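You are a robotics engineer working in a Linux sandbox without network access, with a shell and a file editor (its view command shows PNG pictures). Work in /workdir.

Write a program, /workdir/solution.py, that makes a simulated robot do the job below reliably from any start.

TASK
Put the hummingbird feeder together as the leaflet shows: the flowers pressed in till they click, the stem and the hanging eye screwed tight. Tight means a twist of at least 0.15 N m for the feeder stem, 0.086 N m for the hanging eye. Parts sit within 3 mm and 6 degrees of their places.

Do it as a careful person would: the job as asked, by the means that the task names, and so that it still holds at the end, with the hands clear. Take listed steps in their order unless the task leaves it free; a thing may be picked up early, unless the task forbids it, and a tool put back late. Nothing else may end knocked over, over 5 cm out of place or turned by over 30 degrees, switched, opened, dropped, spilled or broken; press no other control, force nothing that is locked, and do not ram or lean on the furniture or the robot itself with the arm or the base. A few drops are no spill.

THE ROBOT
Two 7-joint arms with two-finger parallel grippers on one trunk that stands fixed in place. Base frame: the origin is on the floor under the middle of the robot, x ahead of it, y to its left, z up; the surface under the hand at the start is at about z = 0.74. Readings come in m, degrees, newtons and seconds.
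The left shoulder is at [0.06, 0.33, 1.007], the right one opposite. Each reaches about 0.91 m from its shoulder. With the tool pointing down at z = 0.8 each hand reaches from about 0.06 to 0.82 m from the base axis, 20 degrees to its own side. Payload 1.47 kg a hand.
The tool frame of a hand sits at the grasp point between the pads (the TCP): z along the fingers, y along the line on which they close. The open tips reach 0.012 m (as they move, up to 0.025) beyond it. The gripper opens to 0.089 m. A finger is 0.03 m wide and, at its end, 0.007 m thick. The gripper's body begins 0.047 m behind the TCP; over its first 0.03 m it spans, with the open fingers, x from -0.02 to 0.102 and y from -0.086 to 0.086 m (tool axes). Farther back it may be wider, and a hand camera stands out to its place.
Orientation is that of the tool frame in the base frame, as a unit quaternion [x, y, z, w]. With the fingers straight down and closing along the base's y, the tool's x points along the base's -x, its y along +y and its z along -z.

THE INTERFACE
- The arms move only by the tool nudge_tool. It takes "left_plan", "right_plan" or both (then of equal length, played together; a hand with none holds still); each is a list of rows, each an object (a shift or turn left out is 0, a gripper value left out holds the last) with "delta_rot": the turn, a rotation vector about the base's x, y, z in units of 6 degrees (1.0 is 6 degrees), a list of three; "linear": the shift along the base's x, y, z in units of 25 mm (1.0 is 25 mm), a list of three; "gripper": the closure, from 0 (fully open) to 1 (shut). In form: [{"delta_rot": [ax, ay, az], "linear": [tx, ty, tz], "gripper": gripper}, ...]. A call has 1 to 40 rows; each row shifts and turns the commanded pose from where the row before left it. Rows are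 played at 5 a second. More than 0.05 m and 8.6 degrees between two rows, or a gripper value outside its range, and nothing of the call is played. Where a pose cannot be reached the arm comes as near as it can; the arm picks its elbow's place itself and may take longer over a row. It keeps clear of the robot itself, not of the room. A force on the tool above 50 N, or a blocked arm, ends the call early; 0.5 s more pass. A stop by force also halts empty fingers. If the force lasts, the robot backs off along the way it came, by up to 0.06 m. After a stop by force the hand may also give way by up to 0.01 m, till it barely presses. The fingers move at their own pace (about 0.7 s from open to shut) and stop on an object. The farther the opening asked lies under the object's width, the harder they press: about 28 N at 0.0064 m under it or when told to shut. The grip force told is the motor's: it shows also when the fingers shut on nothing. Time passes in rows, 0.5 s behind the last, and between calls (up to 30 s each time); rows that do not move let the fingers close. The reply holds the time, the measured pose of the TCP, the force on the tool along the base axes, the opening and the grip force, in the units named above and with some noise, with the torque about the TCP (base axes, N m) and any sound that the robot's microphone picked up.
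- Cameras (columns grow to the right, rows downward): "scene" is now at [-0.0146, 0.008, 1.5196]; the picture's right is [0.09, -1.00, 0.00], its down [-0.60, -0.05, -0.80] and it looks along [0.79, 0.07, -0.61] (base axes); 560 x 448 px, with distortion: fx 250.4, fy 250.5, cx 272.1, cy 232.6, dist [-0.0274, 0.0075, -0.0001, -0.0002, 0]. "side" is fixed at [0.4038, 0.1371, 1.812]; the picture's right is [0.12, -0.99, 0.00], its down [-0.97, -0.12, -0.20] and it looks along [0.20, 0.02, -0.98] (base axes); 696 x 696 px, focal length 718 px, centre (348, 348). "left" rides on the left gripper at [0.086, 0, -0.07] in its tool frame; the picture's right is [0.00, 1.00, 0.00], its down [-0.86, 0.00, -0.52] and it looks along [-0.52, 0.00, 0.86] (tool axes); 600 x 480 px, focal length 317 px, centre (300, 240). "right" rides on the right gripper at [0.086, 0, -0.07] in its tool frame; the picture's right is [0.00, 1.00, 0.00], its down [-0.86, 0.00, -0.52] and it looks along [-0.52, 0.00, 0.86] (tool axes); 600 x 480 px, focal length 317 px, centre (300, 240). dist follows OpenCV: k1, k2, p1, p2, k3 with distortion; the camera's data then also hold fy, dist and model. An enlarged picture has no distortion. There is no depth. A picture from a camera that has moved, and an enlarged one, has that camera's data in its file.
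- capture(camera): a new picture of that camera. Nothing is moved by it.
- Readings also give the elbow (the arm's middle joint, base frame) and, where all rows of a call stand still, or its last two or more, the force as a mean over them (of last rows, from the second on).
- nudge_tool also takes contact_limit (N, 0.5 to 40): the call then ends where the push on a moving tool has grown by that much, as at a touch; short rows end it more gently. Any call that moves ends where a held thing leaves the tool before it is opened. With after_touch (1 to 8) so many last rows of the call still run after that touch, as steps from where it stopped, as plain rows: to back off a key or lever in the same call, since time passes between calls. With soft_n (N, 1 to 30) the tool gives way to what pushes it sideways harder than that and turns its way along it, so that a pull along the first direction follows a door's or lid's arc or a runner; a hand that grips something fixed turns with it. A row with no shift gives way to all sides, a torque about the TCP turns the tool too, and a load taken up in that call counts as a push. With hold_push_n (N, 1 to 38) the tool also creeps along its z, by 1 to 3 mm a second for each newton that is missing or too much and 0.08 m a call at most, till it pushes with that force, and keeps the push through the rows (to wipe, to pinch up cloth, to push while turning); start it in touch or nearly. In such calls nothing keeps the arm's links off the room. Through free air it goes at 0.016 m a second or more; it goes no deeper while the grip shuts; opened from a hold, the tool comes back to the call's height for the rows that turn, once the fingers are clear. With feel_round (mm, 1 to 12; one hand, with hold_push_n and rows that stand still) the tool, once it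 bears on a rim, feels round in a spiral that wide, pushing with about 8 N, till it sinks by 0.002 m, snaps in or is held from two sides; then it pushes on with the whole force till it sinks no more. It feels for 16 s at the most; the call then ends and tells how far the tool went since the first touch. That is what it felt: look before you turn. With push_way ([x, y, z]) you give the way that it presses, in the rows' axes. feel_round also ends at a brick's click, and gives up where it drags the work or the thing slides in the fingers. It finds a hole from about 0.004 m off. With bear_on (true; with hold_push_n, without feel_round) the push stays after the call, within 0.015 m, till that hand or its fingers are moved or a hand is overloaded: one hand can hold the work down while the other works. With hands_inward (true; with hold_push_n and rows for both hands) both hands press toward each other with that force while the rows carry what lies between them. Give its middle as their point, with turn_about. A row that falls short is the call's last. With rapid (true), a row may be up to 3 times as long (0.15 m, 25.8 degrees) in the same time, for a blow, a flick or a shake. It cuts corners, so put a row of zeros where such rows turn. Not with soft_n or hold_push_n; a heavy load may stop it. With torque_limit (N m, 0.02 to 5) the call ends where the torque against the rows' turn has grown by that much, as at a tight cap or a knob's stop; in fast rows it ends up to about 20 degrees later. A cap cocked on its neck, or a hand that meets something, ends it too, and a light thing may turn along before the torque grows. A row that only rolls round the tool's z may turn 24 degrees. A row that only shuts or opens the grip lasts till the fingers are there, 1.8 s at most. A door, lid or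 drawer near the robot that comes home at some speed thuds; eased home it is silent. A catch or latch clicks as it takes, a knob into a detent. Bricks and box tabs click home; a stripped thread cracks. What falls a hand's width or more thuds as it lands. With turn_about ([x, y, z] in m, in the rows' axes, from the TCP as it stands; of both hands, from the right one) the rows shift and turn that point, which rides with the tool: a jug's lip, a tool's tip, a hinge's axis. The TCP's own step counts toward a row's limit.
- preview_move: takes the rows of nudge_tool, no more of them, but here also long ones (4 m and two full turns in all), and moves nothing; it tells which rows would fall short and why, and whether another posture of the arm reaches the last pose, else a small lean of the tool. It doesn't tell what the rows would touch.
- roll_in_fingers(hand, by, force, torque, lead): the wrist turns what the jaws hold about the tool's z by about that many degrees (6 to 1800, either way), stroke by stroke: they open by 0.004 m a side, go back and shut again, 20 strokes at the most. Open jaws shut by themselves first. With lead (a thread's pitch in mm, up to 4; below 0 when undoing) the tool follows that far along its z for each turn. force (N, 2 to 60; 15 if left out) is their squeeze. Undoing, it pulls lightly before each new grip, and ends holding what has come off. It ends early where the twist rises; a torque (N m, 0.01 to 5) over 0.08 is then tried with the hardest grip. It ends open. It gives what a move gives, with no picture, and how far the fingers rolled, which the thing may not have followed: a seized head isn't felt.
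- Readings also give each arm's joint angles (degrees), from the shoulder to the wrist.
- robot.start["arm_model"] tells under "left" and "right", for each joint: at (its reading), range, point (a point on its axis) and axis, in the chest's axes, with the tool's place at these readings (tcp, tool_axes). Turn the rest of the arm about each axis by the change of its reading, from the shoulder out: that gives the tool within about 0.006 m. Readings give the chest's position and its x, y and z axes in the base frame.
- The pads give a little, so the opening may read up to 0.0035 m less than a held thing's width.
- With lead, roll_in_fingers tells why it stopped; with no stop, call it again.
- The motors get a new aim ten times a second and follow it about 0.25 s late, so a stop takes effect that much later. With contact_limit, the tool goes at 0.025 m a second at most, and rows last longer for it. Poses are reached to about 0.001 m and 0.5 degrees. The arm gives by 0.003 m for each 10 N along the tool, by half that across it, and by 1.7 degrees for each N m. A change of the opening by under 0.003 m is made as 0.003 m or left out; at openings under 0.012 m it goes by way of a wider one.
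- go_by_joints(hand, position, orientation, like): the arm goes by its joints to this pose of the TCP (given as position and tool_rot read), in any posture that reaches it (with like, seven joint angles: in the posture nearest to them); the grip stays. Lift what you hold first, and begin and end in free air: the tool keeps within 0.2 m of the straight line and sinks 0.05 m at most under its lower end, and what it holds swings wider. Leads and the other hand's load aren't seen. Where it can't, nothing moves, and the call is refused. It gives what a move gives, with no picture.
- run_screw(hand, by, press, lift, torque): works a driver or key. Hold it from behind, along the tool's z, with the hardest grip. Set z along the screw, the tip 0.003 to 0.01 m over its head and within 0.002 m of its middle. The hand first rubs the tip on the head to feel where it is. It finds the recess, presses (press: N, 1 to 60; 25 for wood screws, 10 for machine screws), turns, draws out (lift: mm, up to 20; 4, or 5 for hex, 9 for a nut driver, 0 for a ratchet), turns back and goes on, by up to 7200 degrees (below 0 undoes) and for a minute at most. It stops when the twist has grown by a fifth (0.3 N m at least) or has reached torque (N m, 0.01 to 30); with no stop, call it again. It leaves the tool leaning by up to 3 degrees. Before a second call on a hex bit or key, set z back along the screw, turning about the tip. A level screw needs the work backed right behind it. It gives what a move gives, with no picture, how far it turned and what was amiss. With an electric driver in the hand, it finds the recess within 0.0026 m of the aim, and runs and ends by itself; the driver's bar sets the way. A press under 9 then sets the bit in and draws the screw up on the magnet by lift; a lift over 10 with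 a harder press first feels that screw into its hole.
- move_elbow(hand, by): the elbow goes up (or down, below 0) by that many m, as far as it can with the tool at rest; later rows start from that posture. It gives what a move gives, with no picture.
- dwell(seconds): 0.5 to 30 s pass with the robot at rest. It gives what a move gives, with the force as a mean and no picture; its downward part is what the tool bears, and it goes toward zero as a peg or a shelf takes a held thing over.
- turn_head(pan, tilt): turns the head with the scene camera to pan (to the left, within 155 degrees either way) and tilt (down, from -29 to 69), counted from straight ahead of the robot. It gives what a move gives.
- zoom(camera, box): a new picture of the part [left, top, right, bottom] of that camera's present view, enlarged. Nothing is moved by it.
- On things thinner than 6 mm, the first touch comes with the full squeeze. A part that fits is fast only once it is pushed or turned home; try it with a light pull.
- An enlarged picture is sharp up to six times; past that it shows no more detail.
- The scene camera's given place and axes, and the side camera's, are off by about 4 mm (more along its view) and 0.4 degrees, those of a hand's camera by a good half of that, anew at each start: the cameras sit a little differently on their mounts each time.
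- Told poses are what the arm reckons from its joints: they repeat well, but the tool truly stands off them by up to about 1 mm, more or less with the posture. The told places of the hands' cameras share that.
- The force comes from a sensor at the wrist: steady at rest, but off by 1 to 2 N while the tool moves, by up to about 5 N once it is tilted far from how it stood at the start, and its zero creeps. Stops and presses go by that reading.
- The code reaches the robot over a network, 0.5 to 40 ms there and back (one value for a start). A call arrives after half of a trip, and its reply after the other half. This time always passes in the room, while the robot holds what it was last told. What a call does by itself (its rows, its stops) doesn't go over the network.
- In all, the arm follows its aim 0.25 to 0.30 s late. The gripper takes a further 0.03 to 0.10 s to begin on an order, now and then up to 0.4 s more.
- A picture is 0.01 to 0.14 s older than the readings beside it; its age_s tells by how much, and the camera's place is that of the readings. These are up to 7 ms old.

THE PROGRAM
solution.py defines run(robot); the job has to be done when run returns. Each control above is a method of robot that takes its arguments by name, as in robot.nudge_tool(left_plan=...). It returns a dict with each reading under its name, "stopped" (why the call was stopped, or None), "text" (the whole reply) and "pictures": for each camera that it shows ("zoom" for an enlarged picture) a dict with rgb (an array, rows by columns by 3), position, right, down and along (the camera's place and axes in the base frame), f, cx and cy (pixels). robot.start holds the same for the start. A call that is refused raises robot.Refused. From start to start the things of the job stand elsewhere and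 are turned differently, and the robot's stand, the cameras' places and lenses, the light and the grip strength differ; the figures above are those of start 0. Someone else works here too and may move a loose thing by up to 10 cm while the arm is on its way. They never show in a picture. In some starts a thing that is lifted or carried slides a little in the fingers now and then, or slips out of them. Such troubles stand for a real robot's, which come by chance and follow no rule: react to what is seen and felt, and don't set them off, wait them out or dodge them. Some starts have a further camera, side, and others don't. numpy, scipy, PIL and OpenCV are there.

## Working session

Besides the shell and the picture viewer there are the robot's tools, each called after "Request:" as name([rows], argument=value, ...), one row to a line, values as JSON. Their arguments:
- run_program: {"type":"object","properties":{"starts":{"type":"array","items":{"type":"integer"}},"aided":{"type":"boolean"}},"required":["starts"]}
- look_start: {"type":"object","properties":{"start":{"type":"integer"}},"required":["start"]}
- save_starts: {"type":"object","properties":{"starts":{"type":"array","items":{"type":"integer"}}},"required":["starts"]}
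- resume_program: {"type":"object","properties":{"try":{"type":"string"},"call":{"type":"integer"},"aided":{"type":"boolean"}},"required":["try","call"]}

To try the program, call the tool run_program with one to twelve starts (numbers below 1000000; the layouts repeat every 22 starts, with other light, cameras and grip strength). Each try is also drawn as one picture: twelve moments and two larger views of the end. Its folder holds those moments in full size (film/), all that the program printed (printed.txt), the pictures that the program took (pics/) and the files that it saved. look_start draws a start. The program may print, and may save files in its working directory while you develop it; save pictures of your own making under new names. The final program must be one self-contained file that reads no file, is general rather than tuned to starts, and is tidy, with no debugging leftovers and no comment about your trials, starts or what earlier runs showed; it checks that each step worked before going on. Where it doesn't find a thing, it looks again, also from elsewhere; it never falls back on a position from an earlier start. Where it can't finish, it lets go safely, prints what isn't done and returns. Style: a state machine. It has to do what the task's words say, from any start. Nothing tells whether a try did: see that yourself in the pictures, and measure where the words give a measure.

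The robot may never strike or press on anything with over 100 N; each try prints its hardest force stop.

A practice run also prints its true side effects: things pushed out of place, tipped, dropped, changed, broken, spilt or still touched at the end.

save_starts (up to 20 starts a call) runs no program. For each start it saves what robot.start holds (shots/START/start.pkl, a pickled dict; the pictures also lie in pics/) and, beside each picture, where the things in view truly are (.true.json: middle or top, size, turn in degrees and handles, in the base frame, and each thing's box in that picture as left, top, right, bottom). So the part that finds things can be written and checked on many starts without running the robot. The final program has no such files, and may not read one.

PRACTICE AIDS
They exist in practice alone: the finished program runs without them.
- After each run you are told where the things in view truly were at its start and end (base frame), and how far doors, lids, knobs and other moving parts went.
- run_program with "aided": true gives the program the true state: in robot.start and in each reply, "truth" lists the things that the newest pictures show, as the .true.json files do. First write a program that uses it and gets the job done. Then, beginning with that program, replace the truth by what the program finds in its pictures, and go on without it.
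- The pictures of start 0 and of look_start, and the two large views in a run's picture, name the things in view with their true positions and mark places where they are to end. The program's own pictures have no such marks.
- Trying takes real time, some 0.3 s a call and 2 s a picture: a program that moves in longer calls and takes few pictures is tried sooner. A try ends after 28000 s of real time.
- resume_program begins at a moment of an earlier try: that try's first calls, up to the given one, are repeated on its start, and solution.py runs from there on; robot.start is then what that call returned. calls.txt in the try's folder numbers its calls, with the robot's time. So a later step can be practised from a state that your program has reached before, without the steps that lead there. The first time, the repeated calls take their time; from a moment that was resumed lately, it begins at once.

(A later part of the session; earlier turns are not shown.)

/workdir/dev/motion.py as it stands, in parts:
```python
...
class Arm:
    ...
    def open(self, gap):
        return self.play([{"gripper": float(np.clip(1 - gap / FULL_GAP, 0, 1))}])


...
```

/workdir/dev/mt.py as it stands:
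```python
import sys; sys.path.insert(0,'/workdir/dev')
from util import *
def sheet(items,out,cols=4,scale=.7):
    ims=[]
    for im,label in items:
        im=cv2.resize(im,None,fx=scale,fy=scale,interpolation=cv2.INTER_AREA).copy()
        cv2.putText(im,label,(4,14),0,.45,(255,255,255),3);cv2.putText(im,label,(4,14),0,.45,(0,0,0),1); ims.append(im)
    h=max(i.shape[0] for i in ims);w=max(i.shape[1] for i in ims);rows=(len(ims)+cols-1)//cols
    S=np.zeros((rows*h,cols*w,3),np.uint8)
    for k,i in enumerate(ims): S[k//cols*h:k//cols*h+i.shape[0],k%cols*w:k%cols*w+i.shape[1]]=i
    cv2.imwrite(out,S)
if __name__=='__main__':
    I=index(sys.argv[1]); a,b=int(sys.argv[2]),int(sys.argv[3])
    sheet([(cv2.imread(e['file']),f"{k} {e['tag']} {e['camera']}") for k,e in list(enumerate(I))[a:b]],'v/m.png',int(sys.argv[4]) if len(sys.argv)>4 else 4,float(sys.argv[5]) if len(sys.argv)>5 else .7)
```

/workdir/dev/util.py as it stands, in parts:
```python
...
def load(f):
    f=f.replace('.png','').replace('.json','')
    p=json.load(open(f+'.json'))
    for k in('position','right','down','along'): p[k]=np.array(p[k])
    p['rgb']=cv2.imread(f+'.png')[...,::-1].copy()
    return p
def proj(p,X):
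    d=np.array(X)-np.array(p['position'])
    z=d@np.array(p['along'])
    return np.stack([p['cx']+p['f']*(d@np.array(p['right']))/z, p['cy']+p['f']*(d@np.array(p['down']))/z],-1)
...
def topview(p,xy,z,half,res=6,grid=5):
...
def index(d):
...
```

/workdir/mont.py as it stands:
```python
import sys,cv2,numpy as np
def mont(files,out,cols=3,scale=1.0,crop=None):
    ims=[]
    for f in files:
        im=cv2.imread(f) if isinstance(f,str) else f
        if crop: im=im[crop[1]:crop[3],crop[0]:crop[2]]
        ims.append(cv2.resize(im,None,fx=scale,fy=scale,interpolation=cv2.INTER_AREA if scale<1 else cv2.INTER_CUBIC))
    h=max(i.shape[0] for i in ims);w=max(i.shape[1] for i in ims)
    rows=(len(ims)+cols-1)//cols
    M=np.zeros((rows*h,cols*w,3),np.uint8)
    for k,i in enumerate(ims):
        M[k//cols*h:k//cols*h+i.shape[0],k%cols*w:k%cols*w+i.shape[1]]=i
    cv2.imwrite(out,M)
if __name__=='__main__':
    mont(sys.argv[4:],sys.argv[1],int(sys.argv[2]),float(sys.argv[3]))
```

View /workdir/v/m.png

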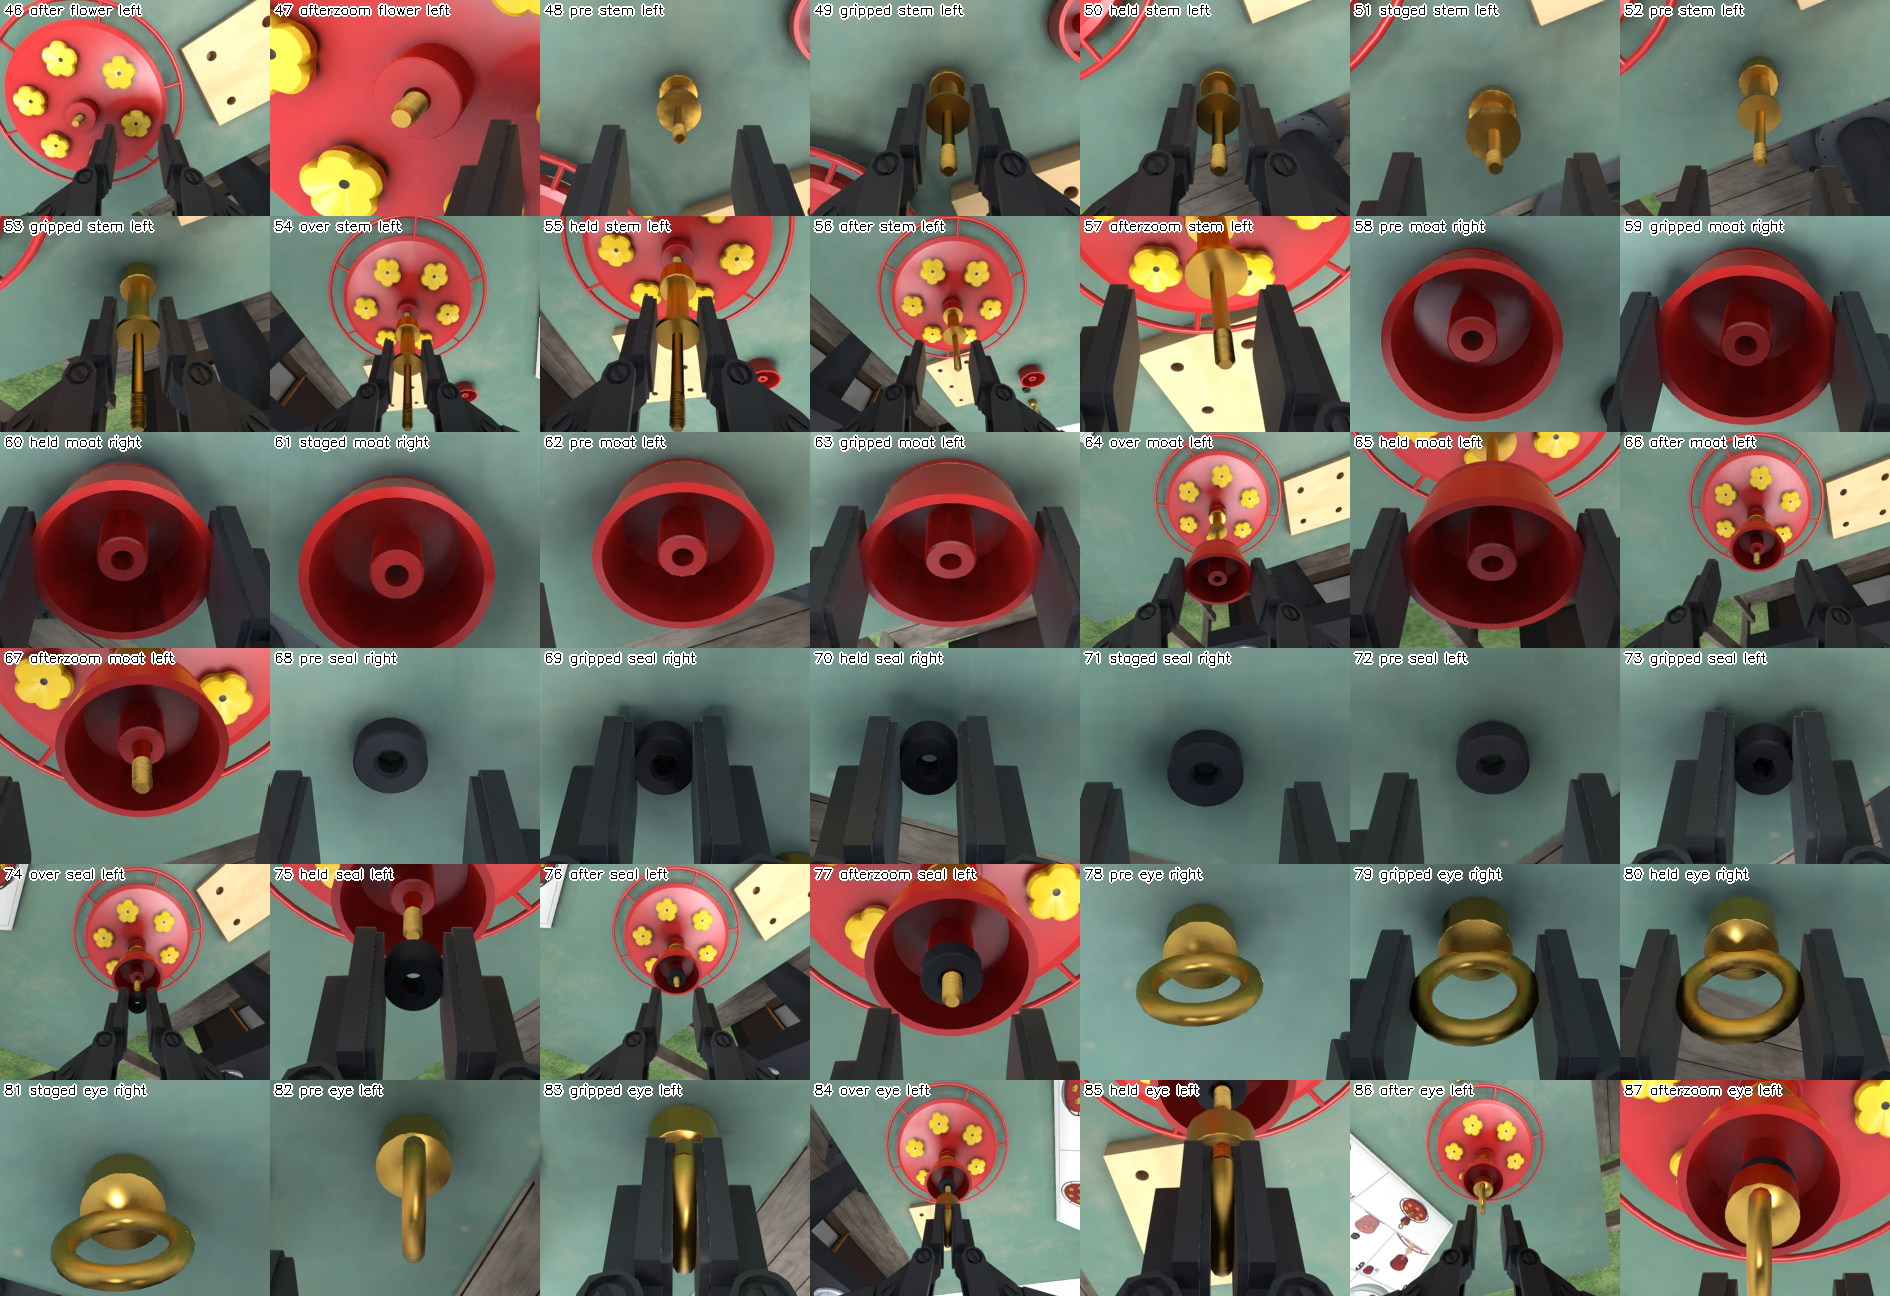

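```bash
cd /workdir; grep -h -E "SLID|MOVED|SETBACK" data/a*/printed.txt runs/012_*/printed.txt | cut -c1-200 | head -70; grep -c SLID data/a*/printed.txt runs/012_*/printed.txt
```

```text
SETBACK flower the left hand fell short of its aim call 82 snap
SETBACK flower the left hand fell short of its aim call 102 snap
SETBACK flower the left hand fell short of its aim call 122 snap
SETBACK flower the left hand fell short of its aim call 78 snap
SETBACK flower the left hand fell short of its aim call 98 snap
SETBACK flower the left hand fell short of its aim call 117 snap
SLID cover [-1.1 -0.2  1.5] 1 0.0292 44
SETBACK flower the left hand fell short of its aim call 76 snap
SETBACK flower the left hand fell short of its aim call 96 snap
SETBACK flower the left hand fell short of its aim call 115 snap
SLID flower [-1.6  0.   0.9] 1 0.0296 144
SETBACK flower the left hand fell short of its aim call 88 snap
SETBACK flower the left hand fell short of its aim call 111 snap
SLID flower [0.5 0.2 0.8] 2 0.0296 129
SETBACK flower the left hand fell short of its aim call 130 snap
MOVED seal [ 0.739 -0.148  0.74 ] [ 0.775 -0.216  0.74 ] 294
SETBACK seal moved call 294 snap
SLID flower [2.9 0.6 0.6] 2 0.0297 123
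SETBACK flower stopped in row 12 (left hand): the held thing left the tool; the commanded pose is now the measured one call 156 snap
MOVED {'kind': 'moat', 'at': array([ 0.813, -0.096,  0.74 ]), 'yaw': -86.0, 'tilt': 0} {'kind': 'moat', 'at': array([ 0.814, -0.036,  0.74 ]), 'yaw': -86.0, 'tilt': 0}
SETBACK moat moved call 256 snap
SETBACK eye the right hand fell short of its aim call 344 snap
SETBACK eye the right hand fell short of its aim call 351 snap
SETBACK eye the right hand fell short of its aim call 358 snap
SETBACK cover stopped in row 5 (left hand): the held thing left the tool; the commanded pose is now the measured one call 39 None
SLID stem [0.2 0.5 2. ] 1 0.0235 223
SETBACK seal the right hand fell short of its aim call 313 snap
SETBACK seal the right hand fell short of its aim call 320 snap
SETBACK seal the right hand fell short of its aim call 327 snap
SLID stem [0.4 0.2 0.2] 2 0.0236 203
SETBACK moat the right hand fell short of its aim call 262 snap
SETBACK moat the right hand fell short of its aim call 269 snap
SETBACK moat the right hand fell short of its aim call 276 snap
SLID stem [-0.8  0.7 -0.1] 2 0.0235 182
SLID stem [-1.6 -0.8  0.6] 1 0.0235 198
SETBACK moat the right hand fell short of its aim call 251 snap
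SETBACK moat the right hand fell short of its aim call 258 snap
SETBACK moat the right hand fell short of its aim call 265 snap
data/a12/printed.txt:0
data/a16/printed.txt:0
data/a2/printed.txt:1
data/a3/printed.txt:1
data/a4/printed.txt:0
data/a5/printed.txt:1
data/a7/printed.txt:0
data/a9/printed.txt:1
runs/012_start0/printed.txt:0
runs/012_start1/printed.txt:1
runs/012_start6/printed.txt:1
runs/012_start8/printed.txt:2
```

```bash
cd /workdir; cat data/a3/printed.txt | cut -c1-210 | grep -v stroke | head -80
```

```text
cover left grip 9 0 0.0299 [0.  0.1 0.1] None [ 10.2  38.5 -21.9  98.2  18.4  46.5 -11.8]
  down [ 0.8 -0.6 -0.1]  the force on the tool changed by as muc [0.3 0.4 0. ] call 47
  -> {'kind': 'cover', 'at': array([0.701, 0.165, 0.774]), 'yaw': -79.0, 'tilt': 0} [0.7   0.166 0.774]
flower left grip -50 0 0.0296 [ 0.1  0.5 -0.1] None [ 34.5  42.7  -6.1  86.3   5.4  51.5 -23.1]
  down [-0.2  0.2  1.2] the force on the tool changed by as much [0.1 0.2 0.8] call 63
  press [ 0.6 -0.3  0. ] snap [-4.8  2.3 19.2]
  -> {'kind': 'flower', 'at': array([0.711, 0.11 , 0.774]), 'yaw': -94.0, 'tilt': 0} [0.7117 0.11   0.774 ]
flower left grip -45 0 0.0296 [ 0.  -0.1  0.4] None [ 38.6  48.6  -5.7  76.    5.2  55.7 -12.9]
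  down [0.  0.1 1.5] the force on the tool changed by as much [-0.1  0.1  0.6] call 88
  press [ 1.1 -0.7  0.2] snap [-5.1  2.1 20. ]
  -> {'kind': 'flower', 'at': array([0.755, 0.146, 0.774]), 'yaw': -93.0, 'tilt': 0} [0.7536 0.1458 0.774 ]
flower left grip -77 0 0.0296 [-0.1 -0.3  0.3] None [ 26.7  55.7   1.1  62.9  -1.   61.6 -49.8]
  down [ 0.7 -0.3  1.2] the force on the tool changed by as much [0.  0.  0.9] call 105
  press [ 0.4 -0.2  0.2] snap [-4.  -0.3 19.5]
  -> {'kind': 'flower', 'at': array([0.745, 0.201, 0.774]), 'yaw': -86.0, 'tilt': 0} [0.7449 0.201  0.774 ]
flower left grip -39 0 0.0296 [-0.1  0.   0.4] None [39.9 57.5 -1.1 60.1  1.1 62.1 -0.2]
  down [0.4 0.4 1.3] the force on the tool changed by as much [ 0.2 -0.1  1.5] call 129
  press [ 1.3 -0.1 -0. ] snap [-5.4  0.8 19.1]
  -> {'kind': 'flower', 'at': array([0.694, 0.22 , 0.774]), 'yaw': -94.0, 'tilt': 0} [0.6923 0.2201 0.774 ]
flower left grip -42 3 0.0296 [-0.3 -0.1  0.6] None [ 32.   60.1  -0.3  55.6   1.   61.3 -10.4]
SLID flower [-1.6  0.   0.9] 1 0.0296 144
  down [ 0.5 -0.1  0.7] the force on the tool changed by as much [-0.4  0.   1. ] call 146
  press [ 1.  -0.3 -0.9] snap [-4.6  1.  18.8]
  -> {'kind': 'flower', 'at': array([0.651, 0.184, 0.774]), 'yaw': -94.0, 'tilt': 0} [0.6504 0.1842 0.774 ]
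flower left grip -36 12 0.0296 [-0.1 -0.1  0.1] None [36.9 60.4 -0.8 57.7  0.5 49.7 -0.3]
  down [ 0.5 -0.3  1.4] the force on the tool changed by as much [-0.4 -0.1  0.7] call 165
  press [ 3.8 -2.   0.3] snap [-4.6  1.8 18.5]
  -> {'kind': 'flower', 'at': array([0.664, 0.127, 0.774]), 'yaw': -94.0, 'tilt': 0} [0.6601 0.129  0.774 ]
stem left grip -24 20 0.0235 [-0.1 -0.2  0.8] None [25.9 63.  -3.4 52.   4.2 45.  -2. ]
  staged [0.55 0.09 0.74] [ 0.2 -0.7  0.8] [ 29.2  17.7  -2.8 130.7   2.1  11.6  -1.2]
stem left grip -26 0 0.0235 [-0.3 -0.1  0.8] None [ 28.6  26.1  -2.6 109.8   1.3  44.1  -0.5]
  down [-0.5  0.1 -0.6] the force on the tool changed by as much [ 0.4  0.  -1.9] call 204
  twist [0.26] [-3.5  0.6 15.9] call 258
  -> {'kind': 'stem', 'at': array([0.706, 0.162, 0.804]), 'yaw': -12.0, 'tilt': 0} [0.706 0.164 0.808]
moat right grip 17 12 0.0539 [-0.3  0.2  0. ] None [13.6 65.1  7.8 51.2 -8.1 52.1  2.9]
  staged [0.54 0.1  0.74] [ 0.6 -0.1  0.3] [ 30.2  40.2  13.2  97.4 -15.4  31.9   9.8]
moat left grip -26 0 0.0551 [ 0.3 -0.1  2.7] None [ 27.3  27.7  -1.8 114.    1.5  38.   -1.4]
  down [ 0.1 -0.1 -0.1]  the force on the tool changed by as muc [ 0.2 -0.2  0.1] call 298
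  -> {'kind': 'moat', 'at': array([0.706, 0.162, 0.863]), 'yaw': -94.0, 'tilt': 0} [0.706 0.162 0.863]
seal right grip 53 4 0.0159 [0.2 0.2 1. ] None [  9.2  64.    5.6  51.9  -2.4  60.8 -40.2]
  staged [ 0.53 -0.16  0.74] [-0.  -0.6  1.1] [ 1.93e+01  2.19e+01  4.00e-01  1.26e+02 -1.00e-01  2.81e+01  0.00e+00]
seal left grip -46 0 0.0165 [-0.3 -0.4  0.6] None [ 38.5  56.6  12.8  65.8 -12.2  58.6   5.4]
  down [0.3 0.4 0.8]  the force on the tool changed by as muc [-0.1 -0.6  1.2] call 339
  -> {'kind': 'seal', 'at': array([0.706, 0.162, 0.886]), 'yaw': -145.0, 'tilt': 0} [0.706 0.162 0.885]
eye right grip 17 4 0.0336 [-0.8  0.4 -0.2] None [  9.3  58.2  -3.7  59.2   4.4  58.8 -12.1]
  staged [ 0.53 -0.16  0.74] [0.2 0.5 1. ] [ 21.9  19.5  -1.9 125.9   0.8  30.5  -0.4]
eye left grip -66 0 0.0061 [-0.3 -0.4  0. ] None [ 34.1  55.8  20.2  65.9 -19.1  61.3 -10.9]
  down [-0.1 -0.5 -0.4] the force on the tool changed by as much [ 0.  -0.8  0.6] call 375
  twist [0.09, 0.14, 0.12, 0.15] [-0.4 -0.4 15.2] call 414
  -> {'kind': 'eye', 'at': array([0.706, 0.161, 0.894]), 'yaw': 63.0, 'tilt': 0} [0.706 0.162 0.897]
                                                                                                                                                                                                                  
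```

```bash
cd /workdir; cat > dev/cal1.py <<'E'
import sys; sys.path.insert(0,'/workdir/dev')
from util import *
from scipy.optimize import least_squares
from scipy.spatial.transform import Rotation as R
np.set_printoptions(precision=2,suppress=True,linewidth=180)
def dots(rgb):
    f=rgb.astype(np.float32); r,g,b=f[...,0],f[...,1],f[...,2]; v=f.max(2)+10
    gold=((g-b)/v>.38)&(r>.85*g)
    n,lab,st,c=cv2.connectedComponentsWithStats((~gold).astype(np.uint8),connectivity=4)
    out=[]
    for i in range(1,n):
        if st[i,4]>3000: continue
        x,y,w,h=st[i,:4]; m=max(3,w//3); x0,y0=max(x-m,0),max(y-m,0)
        p=r[y0:y+h+m,x0:x+w+m]; hi=np.median(np.r_[p[0],p[-1],p[:,0],p[:,-1]]); lo=p.min()
        if lo>.6*hi or st[i,4]<3: continue
        wt=np.clip((hi-p)/(hi-lo)-.3,0,.4); yy,xx=np.mgrid[:p.shape[0],:p.shape[1]]
        out.append([x0+(wt*xx).sum()/wt.sum()+.5,y0+(wt*yy).sum()/wt.sum()+.5,st[i,4]])
    return np.array(out).reshape(-1,3)
if __name__=='__main__':
  res={}
  for s in (2,3,4,5,7,9,12,16):
    I=index(f'data/a{s}')
    F=np.array([t['centre'][:2]+[.768] for t in I[0]['truth'] if t['name'].endswith('flower')])
    for side in('left','right'):
        obs=[]
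        for e in I:
            if e['tag']=='calib' and e['camera']==side:
                p=load(e['file']); D=dots(p['rgb']); U=proj(p,F)
                for k,u in enumerate(U):
                    d=np.linalg.norm(D[:,:2]-u,axis=1)
                    if d.min()<20: obs.append((p,k,D[d.argmin(),:2]))
        def fun(x,free):
            X=F+np.c_[x[6:18].reshape(6,2),np.full(6,x[18])]*1e-3; o=[]
            for p,k,u in obs:
                A=np.c_[p['right'],p['down'],p['along']]; c=(X[k]-p['position'])@A-x[:3]*1e-3
                c=R.from_rotvec(-x[3:6],degrees=True).apply(c)
                o+=list((p['f']*c[:2]/c[2]+[p['cx'],p['cy']]-u)/.5)
            return np.r_[o,x[:3]/4,x[3:6]/.25,x[18]/free]
        for free in(.01,10):
            r=least_squares(fun,np.zeros(19),args=(free,))
            print(s,side,len(obs),'t',r.x[:3],'rot',r.x[3:6],'dz %.2f'%r.x[18],'dxy',r.x[6:18].reshape(6,2).mean(0),'rms px %.2f'%(np.sqrt(np.mean(r.fun[:-7]**2))*.5))
            if free<1: res[s,side]=r.x[:6]
  pickle.dump(res,open('data/cal.pkl','wb'))
E
python3 dev/cal1.py
```

```text
2 left 23 t [ 0.11 -0.46 12.05] rot [0.15 0.47 0.08] dz -0.00 dxy [-3.08  2.98] rms px 1.10
2 left 23 t [ 1.42 -1.78  0.73] rot [-0.03  0.14  0.15] dz -5.15 dxy [ 0.81 -0.07] rms px 0.15
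2 right 18 t [ 0.03  0.42 11.05] rot [ 0.06 -0.15  0.07] dz -0.00 dxy [-0.34 -0.6 ] rms px 0.82
2 right 18 t [-0.51  0.31 -1.04] rot [0.06 0.02 0.05] dz -4.19 dxy [ 0.11 -0.47] rms px 0.09
3 left 18 t [-2.85  1.08  4.8 ] rot [0.08 0.12 0.03] dz -0.00 dxy [-0.86  0.4 ] rms px 0.64
3 left 18 t [-2.27  0.19 -0.1 ] rot [ 0.09 -0.05 -0.01] dz -3.94 dxy [-0.46  0.17] rms px 0.08
3 right 22 t [ 2.86 -0.92  4.39] rot [-0.35  0.03  0.39] dz -0.00 dxy [-0.68  0.4 ] rms px 0.83
3 right 22 t [ 2.21 -1.06 -0.05] rot [-0.1   0.24  0.31] dz -4.10 dxy [-0.33  0.58] rms px 0.30
4 left 21 t [ 1.17 -1.88 10.97] rot [ 0.01  0.17 -0.08] dz -0.00 dxy [-1.58  0.04] rms px 0.92
4 left 21 t [ 1.98 -2.31  0.97] rot [ 0.04  0.01 -0.22] dz -4.20 dxy [ 0.17 -1.31] rms px 0.18
4 right 18 t [1.73 1.57 9.02] rot [ 0.11 -0.25 -0.06] dz -0.00 dxy [-0.34 -0.41] rms px 0.86
4 right 18 t [ 0.76  1.15 -1.86] rot [ 0.04  0.07 -0.01] dz -4.24 dxy [ 0.08 -0.41] rms px 0.08
5 left 19 t [-1.08 -1.54  9.98] rot [-0.17  0.19 -0.02] dz -0.00 dxy [-1.15  1.93] rms px 0.93
5 left 19 t [-0.3  -1.29 -1.11] rot [ 0.01 -0.02 -0.01] dz -4.27 dxy [0.92 0.34] rms px 0.06
5 right 23 t [ 2.18 -1.18  3.8 ] rot [-0.11 -0.16  0.14] dz -0.00 dxy [-0.54  0.51] rms px 0.70
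5 right 23 t [ 1.69 -1.38 -0.66] rot [0.04 0.   0.11] dz -3.28 dxy [-0.2   0.64] rms px 0.22
7 left 22 t [ 1.56  2.37 10.41] rot [-0.08  0.26 -0.09] dz -0.00 dxy [-2.37  1.88] rms px 1.08
7 left 22 t [2.35 2.69 0.16] rot [ 0.12  0.1  -0.14] dz -5.05 dxy [-0.83  0.65] rms px 0.25
7 right 20 t [1.46 3.56 6.39] rot [-0.01 -0.24  0.01] dz -0.00 dxy [-0.68 -0.25] rms px 0.74
7 right 20 t [ 0.8   2.99 -0.99] rot [-0.11 -0.02 -0.01] dz -3.49 dxy [-0.37 -0.13] rms px 0.11
9 left 22 t [-0.96 -0.94 10.86] rot [-0.29  0.29 -0.38] dz -0.00 dxy [-1.37  0.8 ] rms px 1.06
9 left 22 t [-0.51 -0.59  0.7 ] rot [ 0.01  0.16 -0.3 ] dz -4.92 dxy [-0.1 -0.1] rms px 0.32
9 right 22 t [1.72 0.33 6.26] rot [ 0.3  -0.31 -0.05] dz -0.00 dxy [ 0.15 -0.61] rms px 0.73
9 right 22 t [ 0.84 -0.36 -0.76] rot [ 0.24 -0.04 -0.05] dz -3.61 dxy [ 0.54 -0.55] rms px 0.10
12 left 22 t [-1.49  2.37  4.42] rot [ 0.17  0.07 -0.08] dz -0.00 dxy [-0.93  0.24] rms px 1.00
12 left 22 t [-1.19  2.05 -4.71] rot [ 0.24 -0.02 -0.17] dz -4.88 dxy [-0.54 -0.05] rms px 0.20
12 right 24 t [1.49 1.22 5.71] rot [ 0.   -0.03 -0.1 ] dz -0.00 dxy [-0.34 -0.4 ] rms px 0.77
12 right 24 t [0.91 1.02 1.35] rot [ 0.14  0.15 -0.1 ] dz -3.46 dxy [-0.01 -0.27] rms px 0.31
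16 left 22 t [-1.75  1.86 17.55] rot [ 0.02  0.31 -0.04] dz -0.01 dxy [0.62 1.22] rms px 1.34
16 left 22 t [-0.85  1.44  2.53] rot [ 0.06  0.03 -0.05] dz -6.86 dxy [1.27 0.72] rms px 0.11
16 right 19 t [-0.25  1.   11.68] rot [ 0.08 -0.39  0.2 ] dz -0.00 dxy [0.12 0.38] rms px 1.01
16 right 19 t [-0.97  0.86  0.09] rot [ 0.1  -0.2   0.29] dz -4.66 dxy [0.69 0.49] rms px 0.40
```

```bash
cd /workdir; python3 - <<'E'
import sys; sys.path.insert(0,'dev')
from mt import *
I=index('data/a4'); J=index('data/a9')
def br(im): return (255*(im/255.)**.6).astype(np.uint8)
L=[(cv2.imread(I[17]['file']),'pre'),(br(cv2.imread(I[18]['file'])),'grip'),(br(cv2.imread(I[5]['file'])),'calib'),(br(cv2.imread([e for e in I if e['tag']=='pre seal'][0]['file'])),'seal')]
for d in('data/a9','data/a2'):
    J=index(d); L.append((cv2.imread([e for e in J if e['tag']=='setback'][0]['file']),'setback'))
sheet(L,'v/m.png',3,1)
E
```

```text
(no output)
```

View /workdir/v/m.png

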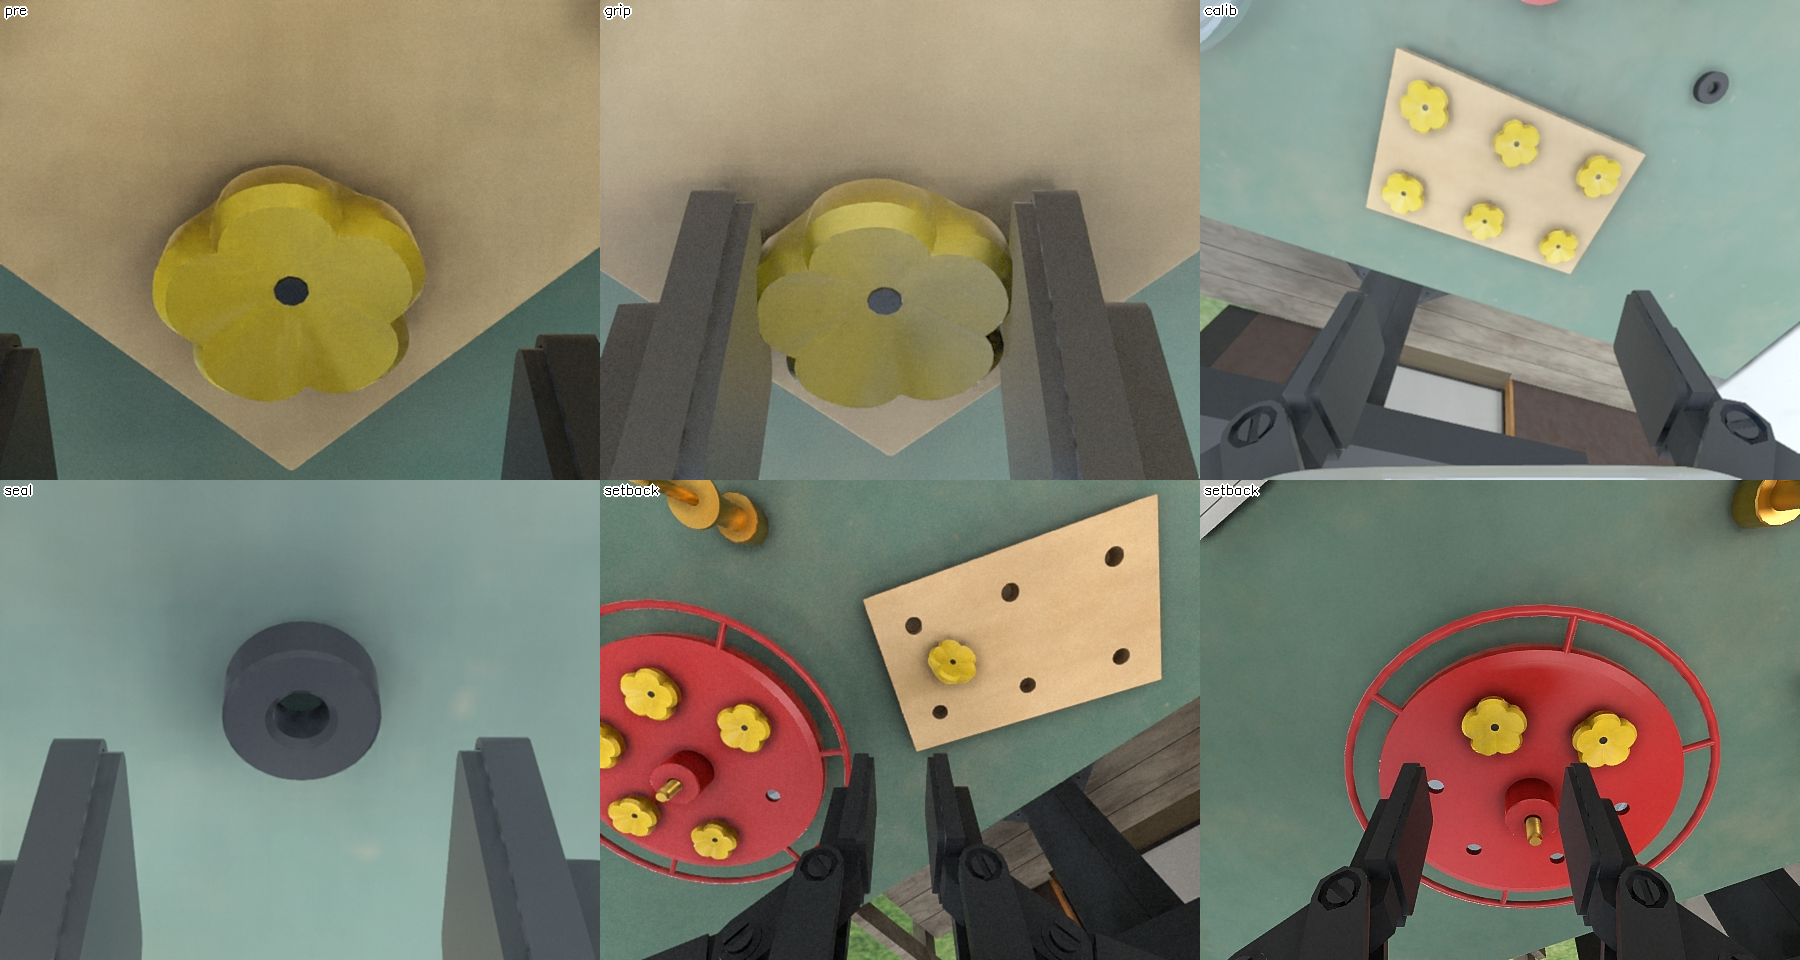

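```bash
cd /workdir; cat >> dev/util.py <<'E'
from scipy.spatial.transform import Rotation as Rot
def calibrated(p,x):
    p=dict(p); A=np.c_[p['right'],p['down'],p['along']]
    p['position']=p['position']+A@x[:3]*1e-3
    A=A@Rot.from_rotvec(x[3:6],degrees=True).as_matrix()
    p['right'],p['down'],p['along']=A.T; return p
def onplane(p,uv,z):
    uv=np.array(uv,float); d=p['along']+(uv[...,:1]-p['cx'])/p['f']*p['right']+(uv[...,1:]-p['cy'])/p['f']*p['down']
    return p['position']+d*((z-p['position'][2])/d[...,2:])
E
python3 - <<'E'
import sys; sys.path.insert(0,'dev')
from mt import *
from cal1 import dots
L=[]
for s in (4,3,7):
  I=index(f'data/a{s}')
  for e in [e for e in I if e['tag']=='pre flower'][:2]:
    p=load(e['file']); D=dots(p['rgb']); d=D[D[:,2].argmax()]
    X=onplane(p,d[:2],.765); v=p['position']-X; print(s,X,v,np.degrees(np.arctan2(np.hypot(*v[:2]),v[2])),[ (t['centre'],t['yaw']) for t in e['truth'] if t['name'].endswith('flower') and np.hypot(*(np.array(t['centre'][:2])-X[:2]))<.01])
    im=topview(p,X[:2],.768,20,15,5); 
    for r in(13,14,15,16): cv2.circle(im,(300,300),r*15,(255,0,0),1)
    L.append((im,str(s)))
sheet(L,'v/m.png',3,1)
E
```

```text
4 [ 0.59 -0.03  0.77] [ 0.06 -0.06  0.12] 37.232393429832214 [([0.592, -0.027, 0.757], -89.0)]
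4 [ 0.59 -0.09  0.77] [ 0.07 -0.05  0.12] 37.076492924948724 [([0.594, -0.091, 0.757], -89.0)]
3 [0.6  0.02 0.77] [ 0.06 -0.06  0.12] 36.128269205457954 [([0.604, 0.019, 0.757], -94.0)]
3 [ 0.6  -0.05  0.77] [ 0.06 -0.06  0.12] 35.94078126865278 [([0.6, -0.044, 0.757], -94.0)]
7 [ 0.61 -0.03  0.77] [ 0.07 -0.05  0.12] 35.170557006726746 [([0.606, -0.035, 0.757], -116.0)]
7 [ 0.58 -0.09  0.77] [ 0.06 -0.05  0.12] 35.09489807898211 [([0.577, -0.092, 0.757], -116.0)]
```

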